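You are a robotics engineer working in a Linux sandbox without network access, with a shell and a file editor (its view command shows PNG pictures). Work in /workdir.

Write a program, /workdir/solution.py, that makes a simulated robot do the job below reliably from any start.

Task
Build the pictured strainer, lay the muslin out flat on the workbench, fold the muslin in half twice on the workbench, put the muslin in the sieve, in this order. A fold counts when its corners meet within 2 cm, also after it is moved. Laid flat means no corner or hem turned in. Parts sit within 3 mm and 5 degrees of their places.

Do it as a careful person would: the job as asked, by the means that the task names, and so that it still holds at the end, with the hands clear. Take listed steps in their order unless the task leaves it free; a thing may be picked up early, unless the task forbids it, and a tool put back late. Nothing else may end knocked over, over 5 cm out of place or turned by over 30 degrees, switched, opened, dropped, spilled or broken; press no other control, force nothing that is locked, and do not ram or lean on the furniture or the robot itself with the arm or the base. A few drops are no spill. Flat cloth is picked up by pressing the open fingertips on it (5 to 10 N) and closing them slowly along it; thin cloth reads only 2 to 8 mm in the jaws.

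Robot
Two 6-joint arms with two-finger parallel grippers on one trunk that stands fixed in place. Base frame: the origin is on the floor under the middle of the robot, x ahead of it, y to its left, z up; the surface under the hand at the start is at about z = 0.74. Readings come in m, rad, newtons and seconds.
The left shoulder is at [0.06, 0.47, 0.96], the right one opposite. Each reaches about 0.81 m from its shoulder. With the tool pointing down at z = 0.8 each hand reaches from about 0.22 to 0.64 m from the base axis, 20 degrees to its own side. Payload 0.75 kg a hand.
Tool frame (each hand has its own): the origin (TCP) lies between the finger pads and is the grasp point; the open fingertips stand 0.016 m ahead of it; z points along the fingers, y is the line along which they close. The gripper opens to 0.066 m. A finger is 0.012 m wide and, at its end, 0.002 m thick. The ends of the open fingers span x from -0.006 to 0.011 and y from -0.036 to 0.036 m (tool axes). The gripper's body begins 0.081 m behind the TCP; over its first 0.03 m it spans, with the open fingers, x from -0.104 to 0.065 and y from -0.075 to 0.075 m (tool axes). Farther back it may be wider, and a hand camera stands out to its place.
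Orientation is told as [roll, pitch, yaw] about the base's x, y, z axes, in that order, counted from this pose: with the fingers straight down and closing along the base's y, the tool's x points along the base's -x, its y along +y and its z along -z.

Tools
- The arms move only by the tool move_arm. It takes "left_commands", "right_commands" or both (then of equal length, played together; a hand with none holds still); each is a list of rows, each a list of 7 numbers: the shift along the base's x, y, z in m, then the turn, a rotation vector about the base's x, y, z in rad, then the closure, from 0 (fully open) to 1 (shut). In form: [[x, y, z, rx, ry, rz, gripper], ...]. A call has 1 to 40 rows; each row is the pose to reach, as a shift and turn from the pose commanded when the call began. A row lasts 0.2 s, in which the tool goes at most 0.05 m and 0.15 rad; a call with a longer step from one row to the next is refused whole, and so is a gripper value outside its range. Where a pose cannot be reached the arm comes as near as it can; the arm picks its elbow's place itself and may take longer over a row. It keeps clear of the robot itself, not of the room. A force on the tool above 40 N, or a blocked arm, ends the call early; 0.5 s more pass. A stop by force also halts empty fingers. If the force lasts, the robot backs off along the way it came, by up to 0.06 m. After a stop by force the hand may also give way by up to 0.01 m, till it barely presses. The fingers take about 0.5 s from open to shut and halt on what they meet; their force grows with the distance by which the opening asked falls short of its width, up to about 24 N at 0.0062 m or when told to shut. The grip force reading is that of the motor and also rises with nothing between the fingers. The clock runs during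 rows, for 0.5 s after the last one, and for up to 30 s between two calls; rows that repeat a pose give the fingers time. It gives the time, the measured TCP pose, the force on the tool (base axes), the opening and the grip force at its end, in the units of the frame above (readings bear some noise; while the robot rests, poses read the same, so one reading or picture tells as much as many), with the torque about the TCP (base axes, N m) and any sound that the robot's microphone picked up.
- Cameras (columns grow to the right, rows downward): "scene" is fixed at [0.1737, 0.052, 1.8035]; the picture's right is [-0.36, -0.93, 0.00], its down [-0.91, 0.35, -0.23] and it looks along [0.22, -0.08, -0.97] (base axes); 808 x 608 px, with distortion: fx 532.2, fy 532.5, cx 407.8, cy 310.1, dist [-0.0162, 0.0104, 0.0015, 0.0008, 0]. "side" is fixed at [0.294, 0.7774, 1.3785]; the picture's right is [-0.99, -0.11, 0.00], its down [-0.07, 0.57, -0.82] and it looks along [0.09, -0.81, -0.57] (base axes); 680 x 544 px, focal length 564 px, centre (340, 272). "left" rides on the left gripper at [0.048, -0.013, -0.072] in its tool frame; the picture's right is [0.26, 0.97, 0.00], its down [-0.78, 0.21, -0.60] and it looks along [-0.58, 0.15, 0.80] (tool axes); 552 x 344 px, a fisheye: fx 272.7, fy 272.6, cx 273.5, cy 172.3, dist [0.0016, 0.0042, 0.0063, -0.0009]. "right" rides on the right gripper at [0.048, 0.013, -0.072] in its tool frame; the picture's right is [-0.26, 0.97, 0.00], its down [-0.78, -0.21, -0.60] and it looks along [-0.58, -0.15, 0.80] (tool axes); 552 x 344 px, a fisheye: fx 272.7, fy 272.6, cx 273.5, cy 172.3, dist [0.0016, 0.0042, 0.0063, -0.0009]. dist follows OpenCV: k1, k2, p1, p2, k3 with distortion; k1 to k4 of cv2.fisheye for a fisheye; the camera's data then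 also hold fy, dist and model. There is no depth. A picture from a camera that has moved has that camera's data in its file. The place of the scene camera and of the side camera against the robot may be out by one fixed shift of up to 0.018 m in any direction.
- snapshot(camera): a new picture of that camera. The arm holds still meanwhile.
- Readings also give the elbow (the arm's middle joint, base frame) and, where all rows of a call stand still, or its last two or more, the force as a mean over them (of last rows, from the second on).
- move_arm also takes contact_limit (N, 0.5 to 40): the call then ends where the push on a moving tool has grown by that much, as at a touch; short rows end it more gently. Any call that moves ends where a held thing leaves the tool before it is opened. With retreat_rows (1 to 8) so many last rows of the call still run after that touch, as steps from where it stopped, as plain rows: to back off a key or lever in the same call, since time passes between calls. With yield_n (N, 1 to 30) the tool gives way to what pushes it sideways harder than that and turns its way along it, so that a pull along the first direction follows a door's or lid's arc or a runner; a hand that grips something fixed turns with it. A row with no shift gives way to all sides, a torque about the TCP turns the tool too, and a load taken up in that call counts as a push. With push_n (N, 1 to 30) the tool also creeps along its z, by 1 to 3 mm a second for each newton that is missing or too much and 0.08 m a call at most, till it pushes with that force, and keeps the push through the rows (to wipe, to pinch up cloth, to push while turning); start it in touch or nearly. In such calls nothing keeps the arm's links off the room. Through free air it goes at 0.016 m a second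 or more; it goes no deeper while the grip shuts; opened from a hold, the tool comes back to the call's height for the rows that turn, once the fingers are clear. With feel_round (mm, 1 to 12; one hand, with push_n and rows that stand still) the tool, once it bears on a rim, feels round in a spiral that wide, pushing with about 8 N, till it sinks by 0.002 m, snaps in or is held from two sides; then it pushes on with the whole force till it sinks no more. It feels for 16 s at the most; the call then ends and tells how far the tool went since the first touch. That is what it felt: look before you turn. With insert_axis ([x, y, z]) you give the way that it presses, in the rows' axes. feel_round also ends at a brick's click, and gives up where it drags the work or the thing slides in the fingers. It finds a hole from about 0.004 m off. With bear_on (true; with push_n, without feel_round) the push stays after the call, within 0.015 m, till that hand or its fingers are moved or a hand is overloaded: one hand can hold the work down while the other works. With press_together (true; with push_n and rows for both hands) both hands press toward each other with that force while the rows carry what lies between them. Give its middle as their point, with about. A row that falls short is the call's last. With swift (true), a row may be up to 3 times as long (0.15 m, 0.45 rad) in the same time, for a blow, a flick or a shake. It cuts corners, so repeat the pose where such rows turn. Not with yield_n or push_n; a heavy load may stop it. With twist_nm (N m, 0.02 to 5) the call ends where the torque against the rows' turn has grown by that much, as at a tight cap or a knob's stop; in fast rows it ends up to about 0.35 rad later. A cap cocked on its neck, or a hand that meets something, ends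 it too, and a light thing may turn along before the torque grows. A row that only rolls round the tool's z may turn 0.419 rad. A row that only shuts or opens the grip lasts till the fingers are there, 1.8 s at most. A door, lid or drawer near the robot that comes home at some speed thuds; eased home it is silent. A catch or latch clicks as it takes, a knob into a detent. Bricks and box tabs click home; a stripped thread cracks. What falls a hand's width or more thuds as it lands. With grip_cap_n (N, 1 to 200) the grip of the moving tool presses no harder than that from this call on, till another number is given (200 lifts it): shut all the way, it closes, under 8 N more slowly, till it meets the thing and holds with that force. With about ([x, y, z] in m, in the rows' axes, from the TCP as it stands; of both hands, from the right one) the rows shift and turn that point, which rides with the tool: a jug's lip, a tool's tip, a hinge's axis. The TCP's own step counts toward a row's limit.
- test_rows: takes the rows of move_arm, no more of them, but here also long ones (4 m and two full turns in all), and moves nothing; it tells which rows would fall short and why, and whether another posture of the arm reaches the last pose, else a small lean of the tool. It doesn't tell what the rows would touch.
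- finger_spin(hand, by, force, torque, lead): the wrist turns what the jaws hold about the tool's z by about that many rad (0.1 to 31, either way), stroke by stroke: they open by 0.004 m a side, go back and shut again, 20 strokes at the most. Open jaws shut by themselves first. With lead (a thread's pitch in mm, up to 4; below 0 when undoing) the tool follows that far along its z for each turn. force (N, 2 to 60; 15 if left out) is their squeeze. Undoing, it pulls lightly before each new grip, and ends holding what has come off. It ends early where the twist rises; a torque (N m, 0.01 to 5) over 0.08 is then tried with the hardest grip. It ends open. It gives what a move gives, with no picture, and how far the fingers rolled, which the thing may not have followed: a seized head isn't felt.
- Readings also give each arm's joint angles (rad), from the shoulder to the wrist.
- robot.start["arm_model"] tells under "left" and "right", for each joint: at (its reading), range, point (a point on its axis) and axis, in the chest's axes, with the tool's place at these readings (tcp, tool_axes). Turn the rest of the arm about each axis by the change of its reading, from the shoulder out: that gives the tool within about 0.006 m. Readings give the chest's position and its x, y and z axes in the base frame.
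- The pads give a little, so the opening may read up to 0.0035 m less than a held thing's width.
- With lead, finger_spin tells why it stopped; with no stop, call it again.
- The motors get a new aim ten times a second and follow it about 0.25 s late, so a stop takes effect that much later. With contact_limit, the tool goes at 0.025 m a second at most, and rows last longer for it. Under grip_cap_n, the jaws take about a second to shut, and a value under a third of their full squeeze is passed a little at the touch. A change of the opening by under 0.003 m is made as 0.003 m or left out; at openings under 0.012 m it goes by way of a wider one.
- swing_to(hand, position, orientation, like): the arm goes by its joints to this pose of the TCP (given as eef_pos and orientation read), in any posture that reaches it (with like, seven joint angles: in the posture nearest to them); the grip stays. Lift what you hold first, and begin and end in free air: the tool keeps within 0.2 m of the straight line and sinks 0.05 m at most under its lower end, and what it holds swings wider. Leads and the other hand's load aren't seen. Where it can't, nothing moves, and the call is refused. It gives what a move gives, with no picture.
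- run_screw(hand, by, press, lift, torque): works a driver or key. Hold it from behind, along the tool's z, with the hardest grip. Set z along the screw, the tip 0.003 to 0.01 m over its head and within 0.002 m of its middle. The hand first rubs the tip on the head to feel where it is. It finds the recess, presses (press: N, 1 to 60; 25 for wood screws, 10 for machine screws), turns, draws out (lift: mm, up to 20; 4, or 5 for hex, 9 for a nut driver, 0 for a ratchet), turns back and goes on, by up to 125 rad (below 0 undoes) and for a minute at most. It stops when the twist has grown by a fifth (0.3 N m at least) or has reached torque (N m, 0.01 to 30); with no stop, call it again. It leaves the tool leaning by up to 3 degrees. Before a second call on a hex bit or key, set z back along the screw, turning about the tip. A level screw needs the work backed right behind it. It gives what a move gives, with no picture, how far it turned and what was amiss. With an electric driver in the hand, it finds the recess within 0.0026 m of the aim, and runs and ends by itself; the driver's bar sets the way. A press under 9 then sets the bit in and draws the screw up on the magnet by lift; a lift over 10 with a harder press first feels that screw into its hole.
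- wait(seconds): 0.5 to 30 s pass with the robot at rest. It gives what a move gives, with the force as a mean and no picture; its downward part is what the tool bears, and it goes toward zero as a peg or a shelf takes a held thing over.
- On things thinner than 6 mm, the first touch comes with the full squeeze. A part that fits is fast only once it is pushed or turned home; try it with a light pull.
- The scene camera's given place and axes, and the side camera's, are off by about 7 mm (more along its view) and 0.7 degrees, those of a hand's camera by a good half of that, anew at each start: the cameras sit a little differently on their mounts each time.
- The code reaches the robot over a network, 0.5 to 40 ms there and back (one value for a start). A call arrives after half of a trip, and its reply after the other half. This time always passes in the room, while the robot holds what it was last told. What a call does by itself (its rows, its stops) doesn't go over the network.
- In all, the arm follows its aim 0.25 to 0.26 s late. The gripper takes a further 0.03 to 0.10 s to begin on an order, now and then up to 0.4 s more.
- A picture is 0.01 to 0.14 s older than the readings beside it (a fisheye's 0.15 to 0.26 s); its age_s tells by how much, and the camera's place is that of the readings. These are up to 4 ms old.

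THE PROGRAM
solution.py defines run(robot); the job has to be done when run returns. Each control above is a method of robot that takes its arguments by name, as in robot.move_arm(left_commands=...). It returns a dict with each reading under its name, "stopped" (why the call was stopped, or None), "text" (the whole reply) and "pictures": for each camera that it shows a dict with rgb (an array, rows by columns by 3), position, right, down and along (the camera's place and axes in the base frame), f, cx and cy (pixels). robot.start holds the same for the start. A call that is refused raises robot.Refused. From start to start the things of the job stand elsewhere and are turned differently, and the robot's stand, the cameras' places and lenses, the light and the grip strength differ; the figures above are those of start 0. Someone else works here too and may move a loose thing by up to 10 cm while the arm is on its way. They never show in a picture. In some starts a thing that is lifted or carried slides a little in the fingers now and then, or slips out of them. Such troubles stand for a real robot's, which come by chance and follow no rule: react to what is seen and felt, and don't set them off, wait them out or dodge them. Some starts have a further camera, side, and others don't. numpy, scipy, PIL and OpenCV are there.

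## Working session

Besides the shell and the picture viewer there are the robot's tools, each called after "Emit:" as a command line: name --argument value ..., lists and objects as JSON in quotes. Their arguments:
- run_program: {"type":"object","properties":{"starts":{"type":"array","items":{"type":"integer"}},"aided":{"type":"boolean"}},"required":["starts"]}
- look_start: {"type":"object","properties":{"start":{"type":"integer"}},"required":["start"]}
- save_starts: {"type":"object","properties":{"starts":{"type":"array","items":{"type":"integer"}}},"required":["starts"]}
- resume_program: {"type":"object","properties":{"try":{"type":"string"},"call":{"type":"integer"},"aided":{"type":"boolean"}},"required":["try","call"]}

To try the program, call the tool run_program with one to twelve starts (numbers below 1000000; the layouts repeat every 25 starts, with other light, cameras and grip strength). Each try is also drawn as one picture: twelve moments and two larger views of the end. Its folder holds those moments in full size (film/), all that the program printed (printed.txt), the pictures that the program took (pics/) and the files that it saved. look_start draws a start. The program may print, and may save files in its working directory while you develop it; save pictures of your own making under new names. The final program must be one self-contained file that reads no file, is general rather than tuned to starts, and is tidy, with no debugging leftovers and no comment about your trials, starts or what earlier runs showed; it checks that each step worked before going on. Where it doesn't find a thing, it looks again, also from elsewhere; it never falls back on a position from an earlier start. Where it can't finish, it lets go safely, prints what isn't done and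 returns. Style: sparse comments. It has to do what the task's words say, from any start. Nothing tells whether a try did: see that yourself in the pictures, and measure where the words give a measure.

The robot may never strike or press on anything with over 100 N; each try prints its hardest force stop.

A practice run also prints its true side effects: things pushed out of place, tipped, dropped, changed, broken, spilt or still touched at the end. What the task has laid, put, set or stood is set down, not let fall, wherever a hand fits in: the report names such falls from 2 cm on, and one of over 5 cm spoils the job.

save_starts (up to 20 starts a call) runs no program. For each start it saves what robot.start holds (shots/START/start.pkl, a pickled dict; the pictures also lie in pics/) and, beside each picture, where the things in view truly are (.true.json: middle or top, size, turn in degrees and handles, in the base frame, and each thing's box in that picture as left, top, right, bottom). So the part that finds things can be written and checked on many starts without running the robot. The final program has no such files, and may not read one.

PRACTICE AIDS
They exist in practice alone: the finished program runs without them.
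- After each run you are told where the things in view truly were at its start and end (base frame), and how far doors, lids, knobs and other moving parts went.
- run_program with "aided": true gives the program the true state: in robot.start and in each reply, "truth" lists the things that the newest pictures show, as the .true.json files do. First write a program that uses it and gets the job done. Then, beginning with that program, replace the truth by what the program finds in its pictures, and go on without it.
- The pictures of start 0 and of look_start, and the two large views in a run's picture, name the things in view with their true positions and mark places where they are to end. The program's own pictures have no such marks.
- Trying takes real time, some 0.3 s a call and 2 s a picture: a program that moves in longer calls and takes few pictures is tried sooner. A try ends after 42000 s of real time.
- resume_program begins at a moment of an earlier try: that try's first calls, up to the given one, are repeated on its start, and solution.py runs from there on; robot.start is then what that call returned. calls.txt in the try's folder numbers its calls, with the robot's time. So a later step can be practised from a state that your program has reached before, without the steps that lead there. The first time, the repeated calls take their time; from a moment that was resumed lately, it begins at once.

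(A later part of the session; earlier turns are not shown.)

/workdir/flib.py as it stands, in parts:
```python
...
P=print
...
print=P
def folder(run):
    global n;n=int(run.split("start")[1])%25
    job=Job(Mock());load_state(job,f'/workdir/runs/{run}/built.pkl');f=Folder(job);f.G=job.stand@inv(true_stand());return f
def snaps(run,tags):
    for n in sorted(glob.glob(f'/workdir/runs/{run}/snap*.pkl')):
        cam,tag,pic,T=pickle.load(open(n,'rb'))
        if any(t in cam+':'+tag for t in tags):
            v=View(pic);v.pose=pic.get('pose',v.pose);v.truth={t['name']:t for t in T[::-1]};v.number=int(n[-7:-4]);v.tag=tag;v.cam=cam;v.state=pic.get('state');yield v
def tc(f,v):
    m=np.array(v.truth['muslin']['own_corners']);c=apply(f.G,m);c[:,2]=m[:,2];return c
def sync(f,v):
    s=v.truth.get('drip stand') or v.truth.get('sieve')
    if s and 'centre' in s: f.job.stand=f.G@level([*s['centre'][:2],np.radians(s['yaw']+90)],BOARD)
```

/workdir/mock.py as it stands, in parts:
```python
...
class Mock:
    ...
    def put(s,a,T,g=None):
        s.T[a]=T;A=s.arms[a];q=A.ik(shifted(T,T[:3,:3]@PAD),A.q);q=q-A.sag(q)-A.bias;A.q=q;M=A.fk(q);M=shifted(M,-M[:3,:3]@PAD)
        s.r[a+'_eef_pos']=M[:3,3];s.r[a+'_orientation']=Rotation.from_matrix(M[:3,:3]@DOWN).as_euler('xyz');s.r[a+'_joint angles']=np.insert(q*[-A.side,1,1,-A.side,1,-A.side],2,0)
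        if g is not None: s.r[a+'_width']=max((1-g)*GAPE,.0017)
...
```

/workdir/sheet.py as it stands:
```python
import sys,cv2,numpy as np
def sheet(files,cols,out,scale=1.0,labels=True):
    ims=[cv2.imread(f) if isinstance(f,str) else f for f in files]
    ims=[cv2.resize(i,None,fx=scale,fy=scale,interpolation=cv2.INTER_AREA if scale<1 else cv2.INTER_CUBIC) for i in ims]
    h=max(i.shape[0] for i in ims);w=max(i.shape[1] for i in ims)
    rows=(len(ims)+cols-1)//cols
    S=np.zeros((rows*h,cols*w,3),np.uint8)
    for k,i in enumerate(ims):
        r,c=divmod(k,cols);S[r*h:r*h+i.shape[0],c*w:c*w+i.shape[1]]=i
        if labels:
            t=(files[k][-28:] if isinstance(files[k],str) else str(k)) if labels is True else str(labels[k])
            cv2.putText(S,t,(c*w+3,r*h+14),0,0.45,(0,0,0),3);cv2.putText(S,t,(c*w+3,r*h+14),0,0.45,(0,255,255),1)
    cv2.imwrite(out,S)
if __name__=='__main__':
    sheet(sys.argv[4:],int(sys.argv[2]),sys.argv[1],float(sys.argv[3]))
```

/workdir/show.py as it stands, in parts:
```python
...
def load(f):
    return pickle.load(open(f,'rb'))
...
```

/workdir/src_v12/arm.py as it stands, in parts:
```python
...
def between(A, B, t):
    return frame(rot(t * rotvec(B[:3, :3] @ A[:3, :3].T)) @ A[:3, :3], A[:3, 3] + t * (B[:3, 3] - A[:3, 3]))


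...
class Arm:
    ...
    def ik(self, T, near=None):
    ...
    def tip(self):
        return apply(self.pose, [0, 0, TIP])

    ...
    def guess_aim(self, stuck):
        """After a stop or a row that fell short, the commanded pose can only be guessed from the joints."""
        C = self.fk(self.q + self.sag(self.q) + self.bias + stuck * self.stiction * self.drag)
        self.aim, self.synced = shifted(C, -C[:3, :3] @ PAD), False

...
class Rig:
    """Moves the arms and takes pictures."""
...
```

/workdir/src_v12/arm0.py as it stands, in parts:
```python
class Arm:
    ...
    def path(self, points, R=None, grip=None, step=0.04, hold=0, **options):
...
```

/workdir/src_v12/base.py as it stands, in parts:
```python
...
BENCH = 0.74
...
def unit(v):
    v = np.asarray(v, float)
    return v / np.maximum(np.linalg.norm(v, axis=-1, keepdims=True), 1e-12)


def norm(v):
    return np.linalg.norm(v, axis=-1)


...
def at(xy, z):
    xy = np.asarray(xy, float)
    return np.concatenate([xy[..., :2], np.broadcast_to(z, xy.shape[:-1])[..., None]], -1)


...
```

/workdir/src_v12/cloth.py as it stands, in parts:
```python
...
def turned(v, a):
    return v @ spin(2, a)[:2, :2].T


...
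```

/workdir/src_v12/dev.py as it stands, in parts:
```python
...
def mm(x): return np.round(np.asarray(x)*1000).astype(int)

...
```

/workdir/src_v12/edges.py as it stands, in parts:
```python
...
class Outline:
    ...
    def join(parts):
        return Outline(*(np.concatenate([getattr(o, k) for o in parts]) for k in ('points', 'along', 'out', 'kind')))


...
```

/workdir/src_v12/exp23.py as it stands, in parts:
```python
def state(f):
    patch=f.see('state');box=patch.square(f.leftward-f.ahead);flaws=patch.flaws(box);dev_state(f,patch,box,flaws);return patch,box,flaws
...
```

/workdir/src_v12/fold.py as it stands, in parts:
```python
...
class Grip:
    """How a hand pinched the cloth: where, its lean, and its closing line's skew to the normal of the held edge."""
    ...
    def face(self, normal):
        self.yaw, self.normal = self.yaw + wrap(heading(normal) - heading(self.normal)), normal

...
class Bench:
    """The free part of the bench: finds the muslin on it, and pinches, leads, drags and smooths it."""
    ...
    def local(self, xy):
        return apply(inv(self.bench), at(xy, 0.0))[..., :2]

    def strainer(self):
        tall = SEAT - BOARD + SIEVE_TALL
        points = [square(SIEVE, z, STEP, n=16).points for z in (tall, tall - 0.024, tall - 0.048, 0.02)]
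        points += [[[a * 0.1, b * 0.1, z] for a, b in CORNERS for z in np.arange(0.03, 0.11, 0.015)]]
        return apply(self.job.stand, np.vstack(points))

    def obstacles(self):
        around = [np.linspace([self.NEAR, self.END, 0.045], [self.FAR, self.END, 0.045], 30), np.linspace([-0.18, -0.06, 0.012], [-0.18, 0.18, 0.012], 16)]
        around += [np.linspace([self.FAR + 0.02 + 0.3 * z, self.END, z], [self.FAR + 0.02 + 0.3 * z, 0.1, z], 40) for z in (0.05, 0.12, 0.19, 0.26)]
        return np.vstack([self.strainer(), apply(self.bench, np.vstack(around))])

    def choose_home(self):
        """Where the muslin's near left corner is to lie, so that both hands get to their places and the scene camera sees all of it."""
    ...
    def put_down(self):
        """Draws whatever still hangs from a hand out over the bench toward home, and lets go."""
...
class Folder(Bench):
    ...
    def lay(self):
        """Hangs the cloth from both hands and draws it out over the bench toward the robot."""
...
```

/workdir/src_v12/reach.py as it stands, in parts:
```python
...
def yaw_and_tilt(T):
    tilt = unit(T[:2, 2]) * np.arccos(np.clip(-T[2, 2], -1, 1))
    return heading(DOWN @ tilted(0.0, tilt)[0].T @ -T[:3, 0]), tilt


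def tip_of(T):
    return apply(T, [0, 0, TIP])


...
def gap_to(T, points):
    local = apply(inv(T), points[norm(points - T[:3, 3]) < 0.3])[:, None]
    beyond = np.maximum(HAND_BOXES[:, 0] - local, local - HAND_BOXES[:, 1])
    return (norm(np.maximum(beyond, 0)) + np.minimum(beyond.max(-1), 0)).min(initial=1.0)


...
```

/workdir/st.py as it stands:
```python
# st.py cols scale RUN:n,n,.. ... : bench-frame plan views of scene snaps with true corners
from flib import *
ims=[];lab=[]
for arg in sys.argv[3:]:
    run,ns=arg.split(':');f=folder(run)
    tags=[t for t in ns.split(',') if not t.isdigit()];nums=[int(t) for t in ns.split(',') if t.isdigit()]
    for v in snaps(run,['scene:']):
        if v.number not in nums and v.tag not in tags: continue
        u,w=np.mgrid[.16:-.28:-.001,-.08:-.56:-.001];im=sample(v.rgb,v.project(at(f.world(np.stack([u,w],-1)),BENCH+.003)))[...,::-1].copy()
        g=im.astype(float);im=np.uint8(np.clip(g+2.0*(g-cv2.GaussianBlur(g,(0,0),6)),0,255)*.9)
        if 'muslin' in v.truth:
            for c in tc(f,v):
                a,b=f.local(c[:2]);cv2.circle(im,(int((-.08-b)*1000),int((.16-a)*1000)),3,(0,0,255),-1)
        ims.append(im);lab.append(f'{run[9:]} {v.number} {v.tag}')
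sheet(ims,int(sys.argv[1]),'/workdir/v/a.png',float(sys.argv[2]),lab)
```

```bash
cd /workdir && cat flib.py | head -60; python3 - <<'E'
import pickle,glob,numpy as np
last=None
for f in sorted(glob.glob('runs/066_start40/snap*.pkl')):
    name,tag,p,T=pickle.load(open(f,'rb'))
    s=[t for t in T if t['name']=='sieve' and 'centre' in t]
    if s:
        c=np.r_[s[0]['centre'],s[0]['yaw']/1000,s[0]['tilt']/1000]
        if int(f[-7:-4])>70 and (last is None or np.abs(c-last).max()>.002): print(f[-7:-4],name,tag,(c*1000).round())
        last=c
E
tr -s ' ' < runs/066_start40/log.txt | head -60 | cut -c1-110 | tr '\n' ';'
```

```text
# offline Folder from a run's built.pkl
import sys,os,pickle,glob,json,numpy as np
P=print
from sheet import sheet
_src=open('/workdir/mock.py').read()
exec(open('/workdir/solution.py').read().replace('def run(robot)','def run_(robot)'))
exec(_src[_src.index('class Mock'):_src.index('robot=Mock()')])
print=P
def folder(run):
    global n;n=int(run.split("start")[1])%25
    job=Job(Mock());load_state(job,f'/workdir/runs/{run}/built.pkl');f=Folder(job);f.G=job.stand@inv(true_stand());return f
def snaps(run,tags):
    for n in sorted(glob.glob(f'/workdir/runs/{run}/snap*.pkl')):
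        cam,tag,pic,T=pickle.load(open(n,'rb'))
        if any(t in cam+':'+tag for t in tags):
            v=View(pic);v.pose=pic.get('pose',v.pose);v.truth={t['name']:t for t in T[::-1]};v.number=int(n[-7:-4]);v.tag=tag;v.cam=cam;v.state=pic.get('state');yield v
def tc(f,v):
    m=np.array(v.truth['muslin']['own_corners']);c=apply(f.G,m);c[:,2]=m[:,2];return c
def sync(f,v):
    s=v.truth.get('drip stand') or v.truth.get('sieve')
    if s and 'centre' in s: f.job.stand=f.G@level([*s['centre'][:2],np.radians(s['yaw']+90)],BOARD)
071 right watch [503.   4. 909.  92.   1.]
074 right watch [504.  -6. 912.  92.   1.]
077 right watch [503.  -4. 885.  92.   1.]
080 right watch [501.  -6. 883.  92.   0.]
084 scene strainer [551.  48. 883.  91.   0.]
103 scene state [473.  93. 868. 123.  30.]
127 scene state [ 450.   86.  847. -180.   27.]
built 237;home [-216 -142];strainer 0.56 [49 51] -1;state 255 0.23 # 85; spread 1; slide 2 [-175 65] 0 miss [5 3]; pinch H0 l0.0 t34 s18 r2.1 t8 s5 # 91; pinch H1 l0.0 t39 s18 # 93; SLIP;state 290 0.26 # 94; spread -1; slide 2 [-15 13] 0 miss [3 0]; pinch T0 l1.8 t18 s108 r1.8 t15 s-5 # 100; stretch [-1, 0, 0, -1, -1, 0, -1, 0] 351; hang [246 243] f 17 6;state 344 0.47 # 103; spread -1; slide 2 [30 42] 0 miss [3 0]; pinch T0 l0.0 t17 s5 r1.5 t15 s-5 # 109; pinch T1 l3.0 t21 s5 # 111; stretch [7] 218; hang [201 248] f 16 5;state 394 0.74 42/55z36 9/43z5 62/65z7 84/75z9 at [-19 20] # 114; iron; slide 2 [-52 -34] -7 miss [0 0]; slide 4 [57 0] 0 miss [ 3 -2];state 415 0.93 48/17z-18 33/48z-1 3/40z8 12/24z1 at [-43 -26] # 115; wipe; wipe;state 448 0.93 46/22z-10 31/49z0 4/40z7 7/19z1 at [-44 -30] # 116; relay -1 B; slide 5 [148 23] 43 miss [1 1]; moved 0.96 [188 24] 48; slide 6 [-165 50] 48 miss [1 0]; moved 0.9 [-32 10] 3; slide 2 [31 10] 3 miss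 [2 0]; moved 0.99 [-11 4] -1; slide 2 [10 2] -1 miss [ 1 -1]; moved 0.99 [-3 7] 0; pinch H0 l2.1 t26 s108 r1.8 t18 s-5 # 124; stretch [0, 3, 12] 253; hang [246 269] f 0 8;state 531 0.94 26/96z12 6/121z7 2/104z1 15/73z19 at [-35 2] # 127; iron; slide 2 [-49 -18] -7 miss [0 0]; slide 4 [72 0] 0 miss [1 0];FAIL Failure('time') [('run', 2614), ('flatten', 2195), ('dev_state', 2544)];
```

```bash
cd /workdir && cat tags.py | head -30; python3 - <<'E'
import pickle,numpy as np,cv2
ims=[]
for n in (94,101,102,103):
    name,tag,p,T=pickle.load(open(f'runs/066_start40/snap{n:03d}.pkl','rb'))
    s=[t for t in T if t['name']=='sieve' and 'centre' in t]
    print(n,name,tag,s[0]['centre'] if s else None, {k:(v['pose'][:3,3].round(3),v['q'].round(2)) for k,v in p.get('state',{}).items()})
    ims.append(cv2.resize(p['rgb'],(640,480)))
cv2.imwrite('v/a.png',np.vstack([np.hstack(ims[:2]),np.hstack(ims[2:])])[...,::-1])
E
```

```text
import sys,glob
from devlib import *
# tags.py cols scale run tag,tag [zoom]
cols=int(sys.argv[1]);sc=float(sys.argv[2]);tags=sys.argv[4].split(',');ims=[];lab=[];zoom=len(sys.argv)>5
for run in sys.argv[3].split(','):
  for k in range(1,len(glob.glob(f'/workdir/runs/{run}/snap*.pkl'))+1):
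    cam,tag,_,_=pickle.load(open(f'/workdir/runs/{run}/snap{k:03d}.pkl','rb'))
    if not any(t in cam+':'+tag for t in tags): continue
    v=vw(run,k);im=v.rgb[...,::-1].copy();m=muslin(v.truth)
    if v.cam in('left','right'):
        im=im[::-1,::-1].copy()
        if zoom: im=cv2.resize(im[150:322,138:414],(552,344),interpolation=cv2.INTER_CUBIC)
    elif m:
        u=v.project(np.array(m['centre']));w,h=(368,230) if v.cam=='side' else (184,115) if zoom else (276,172)
        x,y=int(np.clip(u[0]-w/2,0,v.w-w)),int(np.clip(u[1]-h/2,0,v.h-h));im=cv2.resize(im[y:y+h,x:x+w],(552,344),interpolation=cv2.INTER_CUBIC)
    else: im=cv2.resize(im,(552,344))
    ims.append(im);lab.append(f'{run[9:]} {k} {v.cam} {v.tag}')
sheet(ims,cols,'/workdir/v/a.png',sc,lab)
94 scene state [0.551, 0.048, 0.883] {'left': (array([0.243, 0.098, 1.003]), array([-1.12,  0.06,  1.71, -0.01,  1.1 , -0.05])), 'right': (array([ 0.374, -0.588,  1.007]), array([-0.34, -0.19,  1.98, -0.06,  1.12,  0.01]))}
101 scene hang [0.551, 0.048, 0.883] {'left': (array([ 0.555, -0.14 ,  1.026]), array([-0.9 ,  1.03,  0.55,  0.01,  0.12,  2.68])), 'right': (array([ 0.581, -0.507,  1.037]), array([-0.16,  0.72,  0.57,  0.24,  1.88, -1.69]))}
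102 side hang [0.551, 0.048, 0.883] {}
103 scene state [0.473, 0.093, 0.868] {'left': (array([0.245, 0.098, 1.001]), array([-1.12,  0.06,  1.71, -0.01,  1.09, -0.05])), 'right': (array([ 0.374, -0.588,  1.002]), array([-0.35, -0.18,  1.98, -0.05,  1.12,  0.02]))}
```

View /workdir/v/a.png

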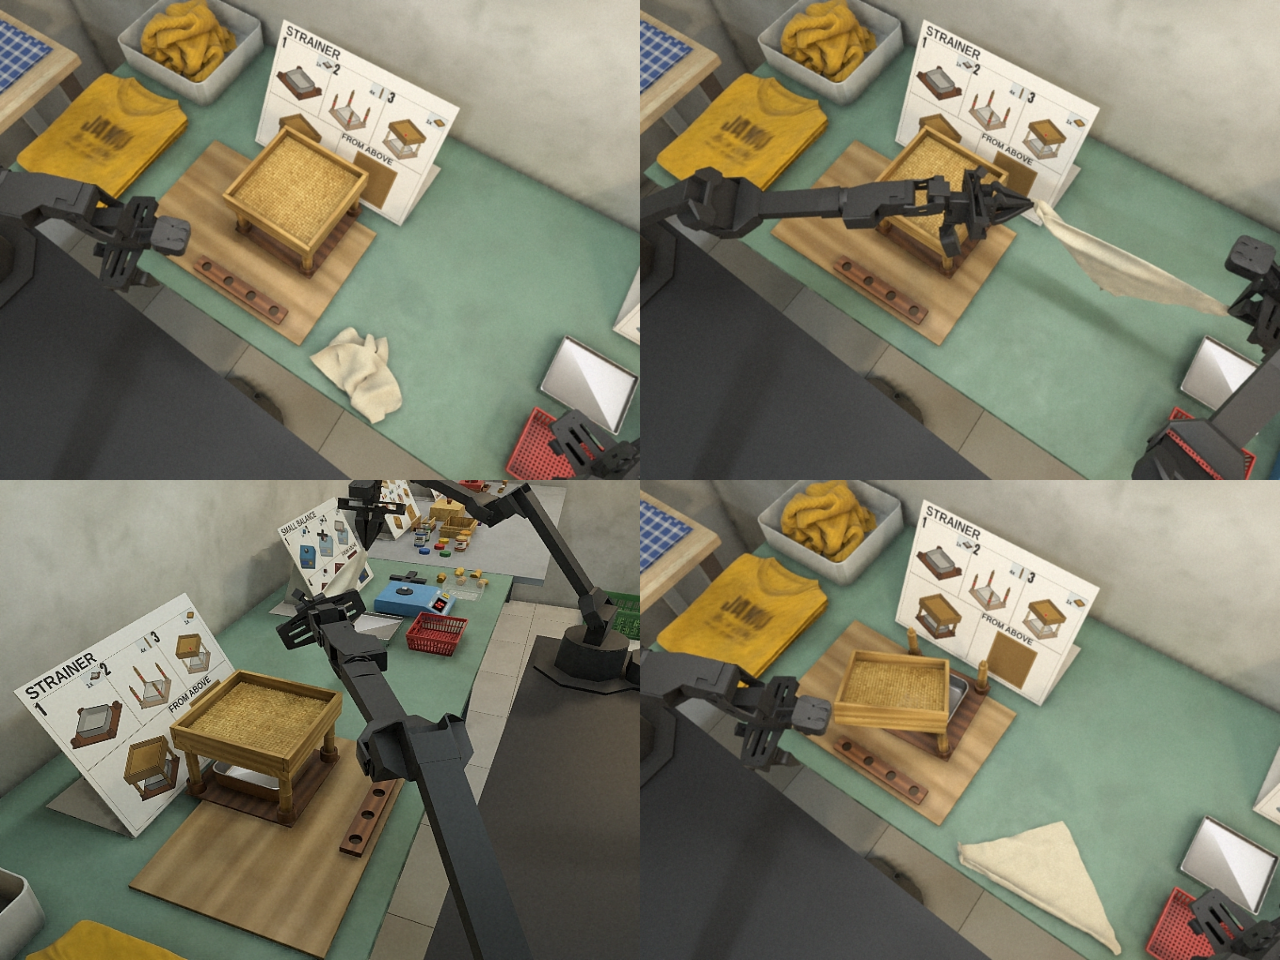

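```bash
cd /workdir && grep -n "" runs/066_start40/calls.txt | awk -F'[ :]+' '{print}' | sed -n '1,3p'; grep -E " 3(2[0-9]|3[0-9]|4[0-4])\.[0-9]" runs/066_start40/calls.txt | cut -c1-200; cat mock.py | sed -n 1,70p; cat smoke.py
```

```text
1:1 2.4 s swing_to
2:2 4.4 s swing_to
3:3 4.4 s snapshot
234 324.9 s move_arm
235 325.8 s move_arm
236 326.7 s move_arm
237 327.6 s move_arm
238 328.6 s move_arm
239 329.5 s move_arm
240 330.4 s move_arm
241 331.3 s move_arm
242 332.2 s move_arm
243 332.2 s snapshot
244 332.3 s snapshot
245 336.5 s move_arm
246 338.0 s move_arm
247 343.9 s move_arm
248 344.0 s snapshot
249 344.1 s snapshot
# kinematic smoke test: python3 mock.py RUN first_snap [later snaps...]
import sys,os,pickle,glob,copy,numpy as np
run=sys.argv[1];n=int(run.split('start')[1]);snaps=[pickle.load(open(f'/workdir/runs/{run}/snap{int(k):03d}.pkl','rb')) for k in sys.argv[2:]]
exec(open('/workdir/solution.py').read().replace('def run(robot)','def run_(robot)'))
os.makedirs(f'/tmp/mock_start{n}',exist_ok=True);os.chdir(f'/tmp/mock_start{n}');open('log.txt','w')
class Mock:
    class Refused(Exception): pass
    def __init__(s):
        s.start=pickle.load(open(f'/workdir/shots/{n%25}/start.pkl','rb'));s.r={k:v for k,v in s.start.items() if k!='pictures'};s.arms={a:Arm(a,s.start) for a in('left','right')};s.T={a:x.told for a,x in s.arms.items()};s.k=0;s.r['clock']=0
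    def put(s,a,T,g=None):
        s.T[a]=T;A=s.arms[a];q=A.ik(shifted(T,T[:3,:3]@PAD),A.q);q=q-A.sag(q)-A.bias;A.q=q;M=A.fk(q);M=shifted(M,-M[:3,:3]@PAD)
        s.r[a+'_eef_pos']=M[:3,3];s.r[a+'_orientation']=Rotation.from_matrix(M[:3,:3]@DOWN).as_euler('xyz');s.r[a+'_joint angles']=np.insert(q*[-A.side,1,1,-A.side,1,-A.side],2,0)
        if g is not None: s.r[a+'_width']=max((1-g)*GAPE,.0017)
    def move_arm(s,**k):
        for a in s.arms:
            rows=k.get(a+'_commands')
            if rows:
                R=np.array(rows);assert len(R)<=40 and norm(np.diff(np.vstack([np.zeros(3),R[:,:3]]),axis=0)).max()<(.1501 if k.get('swift') else .0501) and R[:,6].max()<=1 and R[:,6].min()>=0
                s.put(a,frame(rot(R[-1,3:6])@s.T[a][:3,:3],s.T[a][:3,3]+R[-1,:3]),R[-1,6]);m=len(R)
        s.r['clock']+=.2*m+.5;return dict(s.r,stopped=None,text='')
    def swing_to(s,hand,position,orientation,like):
        s.put(hand,frame(Rotation.from_euler('xyz',orientation).as_matrix()@DOWN,position));return dict(s.r,stopped=None,text='')
    def wait(s,seconds): return dict(s.r,stopped=None,text='')
    def snapshot(s,camera):
        if camera=='side': raise s.Refused()
        if camera!='scene': return dict(pictures={camera:s.start['pictures'][camera]})
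        x=snaps[min(s.k,len(snaps)-1)];s.k+=1
        return dict(pictures={camera:x[2]},truth=x[3])
robot=Mock();job=Job(robot);load_state(job,f'/workdir/states/{n}.pkl');job.park()
import time;t=time.time()
try: cloth(job)
finally: sys.stdout.write(open('log.txt').read()+f'cpu {time.time()-t:.1f}\n')
# runs the cloth pipeline on recorded pictures (by tag) with mock kinematics, to catch exceptions
from flib import *
import random,traceback,collections
os.makedirs('/tmp/mock_start0',exist_ok=True);os.chdir('/tmp/mock_start0')
run=sys.argv[1];f=folder(run);pool=collections.defaultdict(list)
for r in sys.argv[1:]:
    for v in snaps(r,[':']): pool[v.cam,v.tag].append(v);pool[v.cam,None].append(v)
alias={'folded':'strip'};cnt=collections.Counter()
def look(self,arm=None,tag=''):
    cam=arm.name if arm else 'scene';tag=tag or sys._getframe(1).f_code.co_name;fr=sys._getframe(2)
    if tag=='folded' and fr.f_locals['width']<.2: tag='fold2'
    L=pool[cam,tag] or pool[cam,None];v=L[cnt[cam,tag]%len(L)];cnt[cam,tag]+=1;LOG.append(1)
    if isinstance(v.truth,dict): v.truth=list(v.truth.values())
    note_truth(v.truth);return v
Rig.look=look;side=lambda *a:0;Rig.allows=lambda *a:True
_jut=Folder.jut
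def jut(s,b,g):
    try: return _jut(s,b,g)
    except Slip: P("jutslip");return b
Folder.jut=jut
OUT=[];print=lambda *a:OUT.append(' '.join(map(str,a)))
Job_=Job;job=f.job;job.calibrate=job.park;Job=lambda r:job;Builder.legs=Builder.sieve=lambda s:None
run_(job.rig.robot)
P(' '.join(o.split()[0] if not o.startswith(('FAIL','SLIP')) else '\n'+o[:300]+'\n' for o in OUT))
```

```bash
cd /workdir && cat > t1.py <<'E'
from flib import *
os.chdir('/tmp')
run='066_start40';f=folder(run)
V={v.number:v for v in snaps(run,['pinched','hang','strainer'])}
sync(f,V[84]);f.hands.obstacles=f.obstacles();f.home=f.choose_home()
def setst(v):
    for a in f.rig.arms:
        a.q=v.state[a.name]['q'];M=f.rig.robot;M.arms[a.name].q=a.q;a.guess_aim(0);M.put(a.name,a.aim,1);a.grip=1;a.width=.002;a.synced=True
setst(V[100])
L=f.left;P(L.q.round(2),yaw_and_tilt(L.pose))
for a,sk in((L,108),(f.right,-5)):
    T=a.pose
    best=None
    for sg in(1,-1):
        e=unit(T[:2,1])*sg;nrm=turned(e,-np.radians(sk))
        if nrm@f.leftward<0: f.grips[a]=Grip(a,T,a.tip[:2],e,nrm);P(a.name,nrm,f.grips[a].yaw)
    f.grips[a].face(-f.ahead)
setst(V[101])
_move=Rig.move
def move(s,paths,*a,**k):
    if L in paths:
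        for A,B in zip([L.pose,*paths[L]],paths[L]):
            y,t=yaw_and_tilt(B);P(mm(f.local(tip_of(B))),mm(tip_of(B)[2]-BENCH),round(y,2),t.round(2),L.ik(B).round(2)[3:],[int(mm(gap_to(between(A,B,t),f.strainer()))) for t in(.33,.67,1)])
        P('--')
    return _move(s,paths,*a,**k)
Rig.move=move
Bench.hoist=lambda *a:0;Folder.stretch=lambda s:.347;dev_hang=lambda f:0
f.lay();f.put_down()
E
python3 t1.py
```

```text
[-1.12  1.07  0.93 -0.47  0.56  0.7 ] (np.float64(-1.541506334715943), array([ 0.0141, -0.6431]))
left [-0.2824 -0.9593] -3.426461926869819
right [-0.6925 -0.7214] 2.3764622528876456Traceback (most recent call last):
  File "/workdir/t1.py", line 28, in <module>
    f.lay();f.put_down()
    ~~~~~^^
  File "<string>", line 2097, in lay
  File "<string>", line 2539, in dev_hang
  File "<string>", line 2457, in look
  File "<string>", line 22, in snapshot
TypeError: object of type 'function' has no len()
```

```bash
cd /workdir && sed -i 's/dev_hang=lambda f:0/import flib;flib.dev_hang=lambda f:0/' t1.py && python3 t1.py
```

```text
[-1.12  1.07  0.93 -0.47  0.56  0.7 ] (np.float64(-1.541506334715943), array([ 0.0141, -0.6431]))
left [-0.2824 -0.9593] -3.426461926869819
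right [-0.6925 -0.7214] 2.3764622528876456
[  47 -153] 258 2.65 [ 0.81 -1.02] [0.02 0.23 2.72] [23, 19, 15]
[  19 -153] 229 2.61 [ 0.66 -0.88] [0.   0.46 2.74] [12, 12, 15]
[  -8 -153] 200 2.58 [ 0.58 -0.82] [0.   0.5  2.75] [18, 21, 24]
[ -35 -154] 171 2.55 [ 0.5  -0.75] [0.   0.55 2.75] [28, 28, 19]
[ -62 -154] 142 2.51 [ 0.49 -0.64] [0.17 0.63 2.63] [11, 9, 14]
[ -89 -154] 114 2.48 [ 0.46 -0.58] [0.22 0.66 2.59] [15, 17, 20]
[-117 -154] 84 2.45 [ 0.29 -0.56] [-0.01  0.75  2.75] [20, 22, 23]
[-144 -154] 55 2.41 [ 0.26 -0.54] [-0.    0.7   2.75] [28, 33, 39]
[-171 -154] 26 2.37 [ 0.18 -0.46] [-0.03  0.8   2.77] [47, 54, 61]
[-196 -154] 14 2.34 [ 0.18 -0.46] [0.   0.73 2.75] [68, 76, 84]
--
[-211 -171] 102 2.35 [ 0.19 -0.49] [0.02 0.91 2.7 ] [107, 108, 110]
[-216 -140] 118 2.74 [ 0.18 -0.45] [0.02 0.88 2.31] [105, 104, 108]
[-220 -109] 134 3.13 [ 0.17 -0.42] [0.02 0.88 1.93] [115, 112, 112]
[-224  -78] 150 -2.76 [ 0.16 -0.38] [0.02 0.9  1.55] [116, 122, 124]
[-228  -46] 168 -2.36 [ 0.15 -0.34] [0.01 0.93 1.17] [126, 130, 135]
[-233  -15] 185 -1.97 [ 0.14 -0.3 ] [0.01 0.98 0.79] [140, 142, 144]
[-237   16] 202 -1.58 [ 0.12 -0.27] [0.01 1.03 0.41] [148, 152, 157]
[-241   47] 219 -1.19 [ 0.11 -0.23] [0.01 1.09 0.03] [163, 168, 171]
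[-246   79] 236 -1.11 [ 0.11 -0.22] [ 0.01  1.11 -0.02] [176, 180, 185]
[-250  110] 252 -1.11 [ 0.11 -0.22] [ 0.    1.14 -0.  ] [190, 195, 200]
[-250  110] 251 -1.11 [ 0.11 -0.22] [0.   1.14 0.  ] [200, 200, 199]
--
```

```bash
cd /workdir && cat > t1.py <<'E'
from flib import *
os.chdir('/tmp')
for s in (25,28,30,31,35,38,41,43,46):
    run=f'066_start{s}';f=folder(run)
    V=list(snaps(run,['half','pinched']))
    k=[i for i,v in enumerate(V) if v.tag=='half'][0]
    v=V[k];c=tc(f,v);loc=at(f.local(c[:,:2]),c[:,2]-BENCH);o=np.argsort(loc[:,2]);lo=loc[o[:2]];hi=loc[o[2:]];lo=lo[np.argsort(-lo[:,1])];hi=hi[np.argsort(-hi[:,1])]
    tips=np.array([tip_of(v.state[a]['pose']) for a in('left','right')]);tips=at(f.local(tips[:,:2]),tips[:,2]-BENCH)
    B=f.bench[:3,:3]
    P(s,v.number,'hands',*mm(tips),'tips-hand',*mm(hi-tips),'low-hand',*mm((lo-tips)[:,:2]),'z',*[(v.state[a]['pose'][:3,2]@B).round(1) for a in('left','right')])
E
python3 t1.py; python3 st.py 3 0.9 066_start25:104 066_start28:118 066_start31:115 066_start38:98 066_start41:106,108
```

```text
25 104 hands [ -55 -191  114] [ -56 -413  116] tips-hand [-5 21  5] [  3 -15  -1] low-hand [-114   41] [-137   -9] z [ 0.2 -0.6 -0.8] [-0.   0.1 -1. ]
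28 117 hands [ -77 -144  136] [ -75 -398  131] tips-hand [ 8  5 -3] [  5 -10  11] low-hand [-105   32] [-138   21] z [ 0.4 -0.6 -0.8] [ 0.   0.1 -1. ]
30 90 hands [ -52 -194  139] [ -47 -441  131] tips-hand [ 1 11  8] [ 0 -6  9] low-hand [-121   11] [-126  -14] z [ 0.1 -0.2 -1. ] [ 0.   0.1 -1. ]
31 115 hands [ -76 -153  125] [ -74 -391  126] tips-hand [-3 10 -3] [-1 -7 -2] low-hand [-180  -11] [-158  -42] z [ 0.2 -0.6 -0.8] [ 0.   0.1 -1. ]
35 102 hands [ -47 -197  135] [ -46 -444  125] tips-hand [ 2  1 -2] [  2 -11  12] low-hand [-125   20] [-129   -8] z [ 0.3 -0.4 -0.9] [ 0.   0.1 -1. ]
38 98 hands [ -48 -198  138] [ -48 -431  123] tips-hand [-1 -5  5] [  3 -16  11] low-hand [-116   38] [-142    0] z [ 0.2 -0.3 -0.9] [ 0.   0.1 -1. ]
41 106 hands [ -74 -224  129] [ -76 -462  123] tips-hand [ 4  9 10] [ 5 -8 13] low-hand [-130   35] [-151    3] z [ 0.  -0.2 -1. ] [ 0.   0.1 -1. ]
43 98 hands [ -52 -195  131] [ -51 -439  124] tips-hand [ 1 12  2] [  6 -15  -1] low-hand [-107   20] [-126   -7] z [ 0.2 -0.5 -0.8] [-0.   0.1 -1. ]
46 101 hands [ -52 -196  125] [ -49 -437  124] tips-hand [-1 12 -3] [  0 -13  -1] low-hand [-114   20] [-128   -8] z [ 0.5 -0.1 -0.8] [ 0.   0.1 -1. ]
```

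View /workdir/v/a.png

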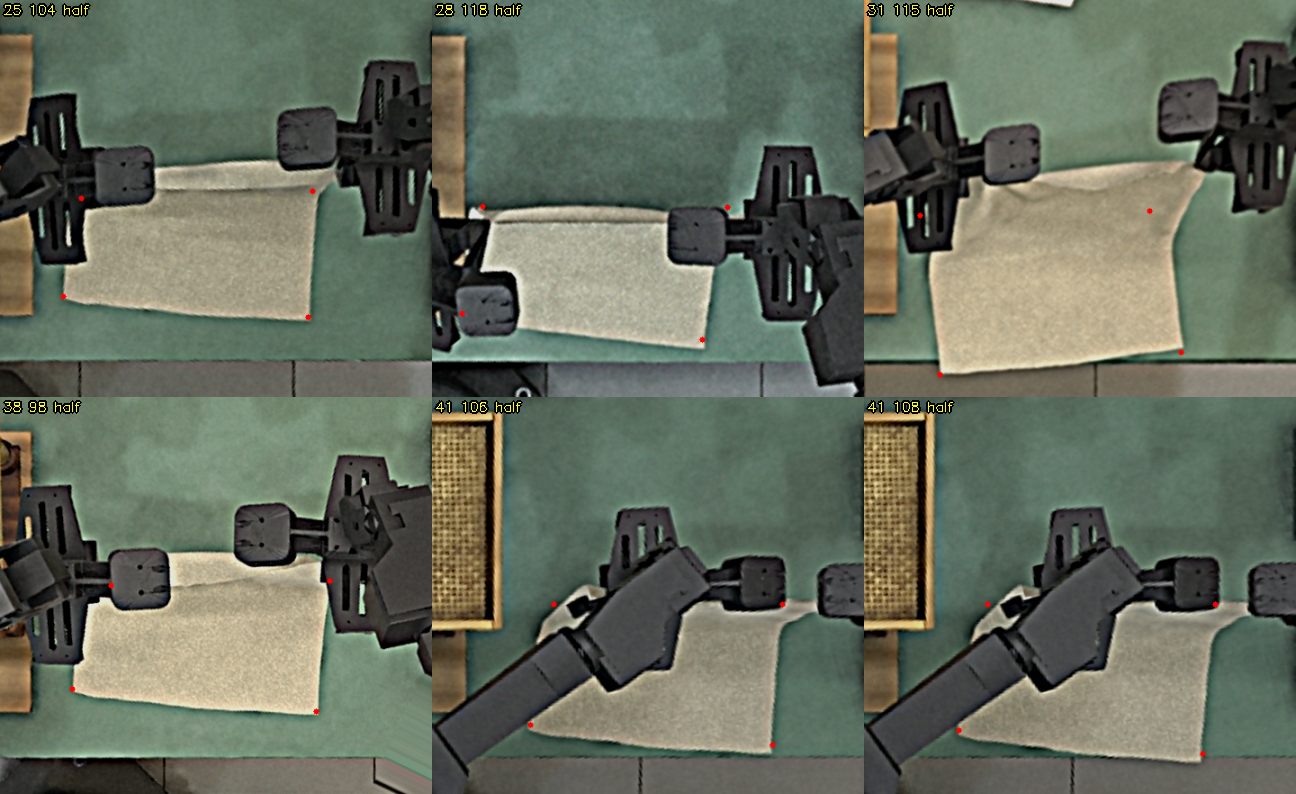

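```bash
cd /workdir && cat > t2.py <<'E'
from flib import *
import sys
os.chdir('/tmp')
runs=[os.path.basename(r) for n in sys.argv[1:] for r in sorted(glob.glob(f'/workdir/runs/{n}_start*')) if os.path.exists(r+'/built.pkl')]
for run in runs:
    f=folder(run)
    V=list(snaps(run,['held','raw1','pinched','half']))
    ks=[i for i,v in enumerate(V) if v.tag=='raw1']
    if not ks: continue
    r=V[ks[0]];h=V[ks[0]-1];B=f.bench[:3,:3];out=[]
    pin=V[[i for i,v in enumerate(V) if v.tag=='half'][0]-1]
    ch,cr=tc(f,h),tc(f,r)
    hv=[v for v in V if v.tag=='half'][0];o=np.argsort(tc(f,hv)[:,2])
    for a in('left','right'):
        t=tip_of(h.state[a]['pose']);top=min(o[2:],key=lambda k:norm(ch[k]-t));bot=min(o[:2],key=lambda k:norm(ch[k]-t))
        out+=[a[0],'w%.1f'%(h.state[a]['width']*1e3),'hand-bot',mm((t-ch[bot])@B)[:2],'tip-hand',mm((ch[top]-t)@B),'after',mm((cr[top]-t)@B)[:2],'bm',mm((cr[bot]-ch[bot])@B)[:2],'|']
    P(run[:4]+run[9:],' '.join(' '.join(str(x).split()) for x in out))
E
python3 t2.py 063 064 065 066
```

```text
063_25 l w1.8 hand-bot [ 13 -13] tip-hand [ 1 16 -3] after [-21 11] bm [-6 1] | r w2.5 hand-bot [40 20] tip-hand [ 0 4 -1] after [-11 2] bm [ 0 -1] |
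063_26 l w1.7 hand-bot [ 15 -14] tip-hand [-6 20 -2] after [-10 16] bm [-5 0] | r w1.7 hand-bot [14 10] tip-hand [ 7 -8 0] after [-9 3] bm [2 0] |
063_34 l w2.2 hand-bot [ 8 -14] tip-hand [ 2 6 -3] after [-9 10] bm [-3 1] | r w1.4 hand-bot [22 11] tip-hand [ 4 -2 0] after [-8 -5] bm [-1 0] |
063_37 l w2.5 hand-bot [ 7 -17] tip-hand [0 8 5] after [-9 10] bm [0 0] | r w1.5 hand-bot [15 12] tip-hand [ 3 7 15] after [-16 -3] bm [0 0] |
066_25 l w2.0 hand-bot [ 24 -32] tip-hand [ 0 23 4] after [-7 25] bm [0 0] | r w2.2 hand-bot [19 22] tip-hand [ 4 -15 0] after [-12 -14] bm [0 0] |
066_28 l w2.0 hand-bot [ 8 -2] tip-hand [ 5 3 -2] after [10 -2] bm [ 0 -1] | r w1.5 hand-bot [ 6 12] tip-hand [ 6 -11 12] after [-14 -3] bm [0 1] |
066_30 l w1.3 hand-bot [ 4 -9] tip-hand [ 3 9 11] after [-5 6] bm [0 0] | r w6.6 hand-bot [14 13] tip-hand [ 0 -6 10] after [-17 -7] bm [0 0] |
066_31 l w1.9 hand-bot [ 39 -11] tip-hand [-2 11 -4] after [-5 20] bm [-1 0] | r w1.7 hand-bot [26 26] tip-hand [ 0 -8 -1] after [-12 -9] bm [0 0] |
066_35 l w1.5 hand-bot [ 17 -12] tip-hand [ 0 1 -2] after [-9 1] bm [1 4] | r w2.2 hand-bot [12 11] tip-hand [ 3 -12 14] after [-19 -5] bm [0 2] |
066_38 l w1.9 hand-bot [18 -9] tip-hand [-1 -6 5] after [-18 3] bm [ 1 -1] | r w1.9 hand-bot [ 9 21] tip-hand [ 4 -15 13] after [-16 -9] bm [ 0 -1] |
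066_41 l w2.0 hand-bot [ -5 -13] tip-hand [ 4 7 12] after [-18 14] bm [1 1] | r w1.9 hand-bot [18 21] tip-hand [ 4 -7 16] after [-21 -3] bm [1 0] |
066_43 l w1.8 hand-bot [ 5 -8] tip-hand [ 4 10 5] after [-7 13] bm [-2 0] | r w1.9 hand-bot [13 15] tip-hand [ 6 -16 0] after [-11 -7] bm [0 0] |
066_46 l w2.1 hand-bot [ 11 -12] tip-hand [ 1 13 -3] after [-15 15] bm [0 0] | r w1.8 hand-bot [15 13] tip-hand [ 1 -13 0] after [-11 -11] bm [0 0] |
```

```bash
cd /workdir; python3 tags.py 4 0.62 066_start25,066_start31,066_start41,066_start28 left:land,left:held
```

```text
(no output)
```

View /workdir/v/a.png

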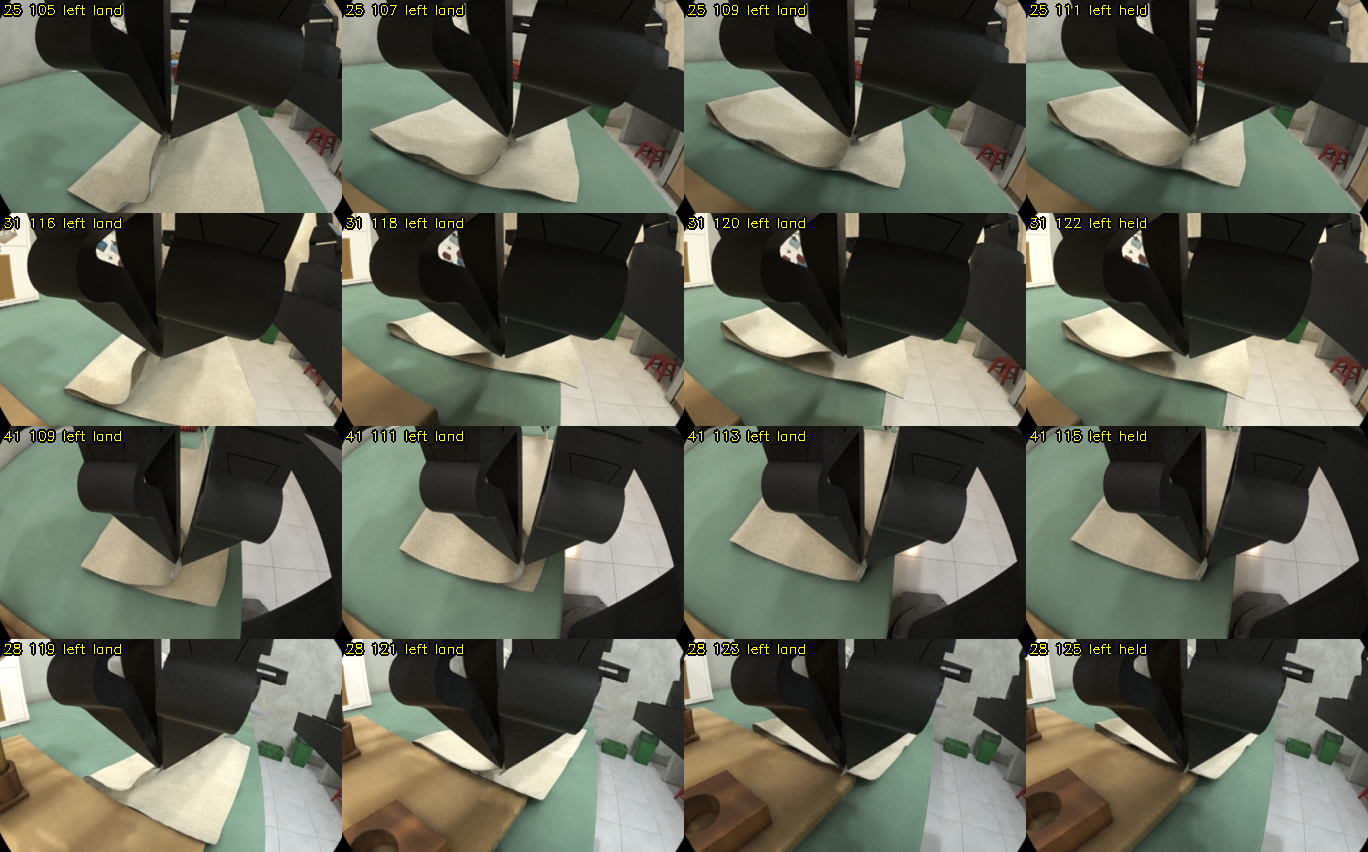

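```bash
cd /workdir && tr -s ' ' < runs/066_start34/log.txt | cut -c1-110 | tr '\n' ';'; python3 tags.py 5 0.5 066_start34 scene:state,scene:hang,scene:heap
```

```text
built 215;home [-208 -142];strainer 0.78 [53 54] -2;state 233 0.21 # 78; spread 1; slide 2 [ 15 139] 0 miss [1 1]; slide 2 [-13 43] 0 miss [2 1]; pinch H0 l1.6 t8 s-56 r2.2 t9 s5 # 85; stretch [1, 3, 8] 234; hang [244 213] f -13 7; SHORT 278.8 lead<lay<spread<flatten<_run left row 1: the arm is stretched; s;state 301 0.37 # 88; spread -1; pinch T0 l1.7 t26 s74 r1.8 t48 s-5 # 93; stretch [1, 1, 2, 3, 9] 299; hang [219 240] f 15 4; SHORT 334.5 visit<withdraw<put_down<flat left row 3: joint 6 at its end (1 i;state 346 0.51 101/85z1 126/310z3 52/26z11 7/7z1 at [-76 -40] # 96; spread -1; slide 2 [39 70] 0 miss [2 1]; slide 2 [ 2 33] 0 miss [1 3]; pinch T0 l1.9 t26 s56 r6.5 t13 s-5 # 103; STOP 383.9 lead<hoist<lay<spread<flatte in row 16 (right hand): the held thing left ; SLIP; SHORT 392.1 put_down<flatten<_run_code<_ left row 16: the arm is stretched; ;state 402 0.27 # 104; spread 0; pinch T0 r2.2 t32 s0 # 107;state 432 0.27 # 108; spread 1; pinch H0 l1.7 t24 s-108 r1.9 t4 s5 # 113; stretch [-1, 1, 1, 4, 10] 296; hang [149 285] f 9 7;state 467 0.32 # 116; spread -1; slide 2 [-21 -22] 0 miss [4 3]; slide 2 [ 1 29] 0 miss [3 2]; slide 2 [-3 -3] 0 miss [3 4]; slide 2 [ 2 -1] 0 miss [0 4];state 512 0.35 # 121; spread -1; slide 2 [-21 -28] 0 miss [6 7]; slide 2 [15 33] 0 miss [1 2]; pinch T0 l2.0 t47 s-18 r2.2 t96 s-5 # 128; stretch [0, 3, 9] 252; hang [155 150] f -6 7; SHORT 561.0 lead<lay<spread<flatten<_run left row 1: the arm is stretched; s;FAIL Failure('time') [('run', 2614), ('flatten', 2195), ('dev_state', 2544)];
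```

View /workdir/v/a.png

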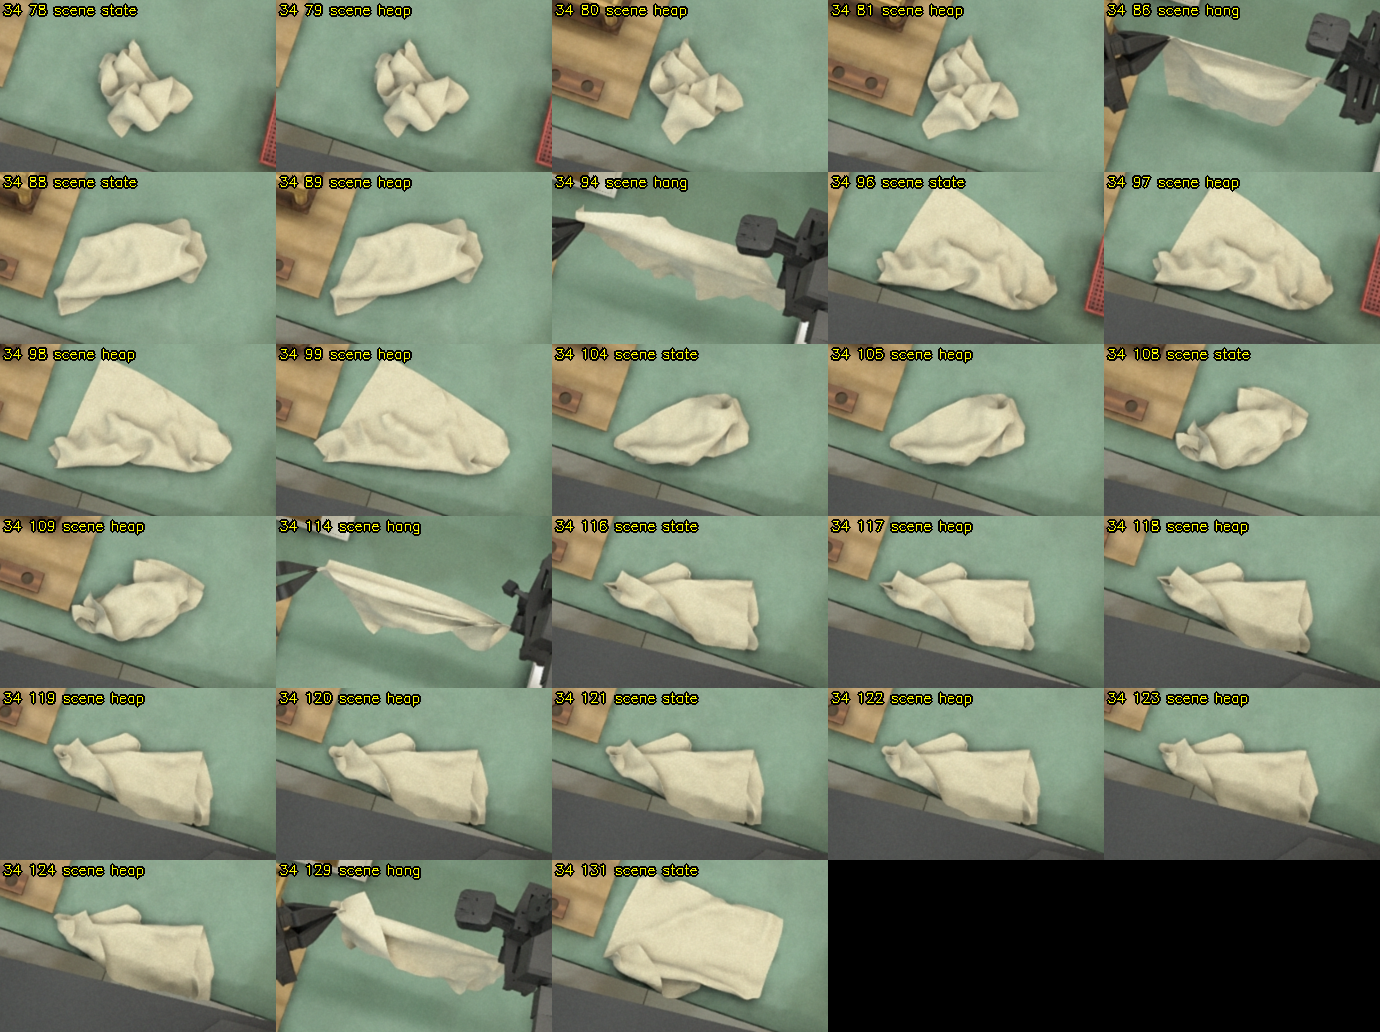

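```bash
cd /workdir && grep -E " (27[5-9]|2[89][0-9]|30[01]|5[56][0-9])\.[0-9]" runs/066_start34/calls.txt | cut -c1-100 | tr '\n' ';'; echo; grep -h -E "SHORT|STOP|ROOM" runs/06[3-6]_*/log.txt | awk '{$2="";print}' | cut -c1-90 | sed 's/row [0-9]*/row/' | sort | uniq -c | sort -rn | head -30; cat runs/066_start34/printed.txt | head; ls runs/066_start34/film
```

```text
201 276.3 s move_arm;202 277.4 s move_arm;203 277.4 s snapshot;204 277.4 s snapshot;205 278.8 s move_arm;206 279.5 s move_arm;207 280.2 s move_arm;208 280.9 s move_arm;209 281.6 s move_arm;210 282.4 s move_arm;211 283.1 s move_arm;212 283.8 s move_arm;213 284.5 s move_arm;214 285.4 s move_arm;215 289.6 s move_arm;216 290.4 s swing_to;217 295.0 s move_arm;218 296.5 s move_arm;219 300.8 s move_arm;220 300.8 s snapshot;221 300.9 s snapshot;359 550.2 s move_arm;360 551.2 s move_arm;361 551.2 s snapshot;362 551.2 s snapshot;363 556.7 s move_arm;364 557.6 s move_arm;365 558.6 s move_arm;366 559.7 s move_arm;367 559.7 s snapshot;368 559.7 s snapshot;369 561.0 s move_arm;370 561.7 s move_arm;371 562.4 s move_arm;372 563.2 s move_arm;373 564.0 s move_arm;374 564.8 s move_arm;375 565.5 s move_arm;376 569.1 s move_arm;
      7 STOP  stroke<pinch<take<take_edge< in row (left hand): the force on the tool
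      2 STOP  stroke<pinch<take<take_edge< in row (right hand): the held thing left t
      2 SHORT  visit<withdraw<put_down<flat left row: joint 6 at its end (1 i
      2 SHORT  scoop<pick_up<endgame<_run_c left row: the arm would meet the
      2 SHORT  lead<lay<spread<flatten<_run left row: the arm is stretched; s
      1 STOP  stroke<pinch<take<take_edge< in row (left hand): the held thing left th
      1 STOP  scoop<endgame<_run_code<_run in row (left hand): the force on the tool
      1 STOP  release<put_down<flatten<_ru in row (right hand): the force on the tool
      1 STOP  mount_sieve<sieve<_run_code< in row (left hand): the held thing left th
      1 STOP  lead<hoist<lay<spread<flatte in row (right hand): the held thing left
      1 SHORT  put_down<flatten<_run_code<_ left row: the arm is stretched;
      1 SHORT  clear_off<plant_leg<legs<_ru right row: the arm is stretched; s
00_0s.png
01_41s.png
02_117s.png
03_180s.png
04_212s.png
05_301s.png
06_346s.png
07_403s.png
08_455s.png
09_488s.png
10_560s.png
11_577s.png
```

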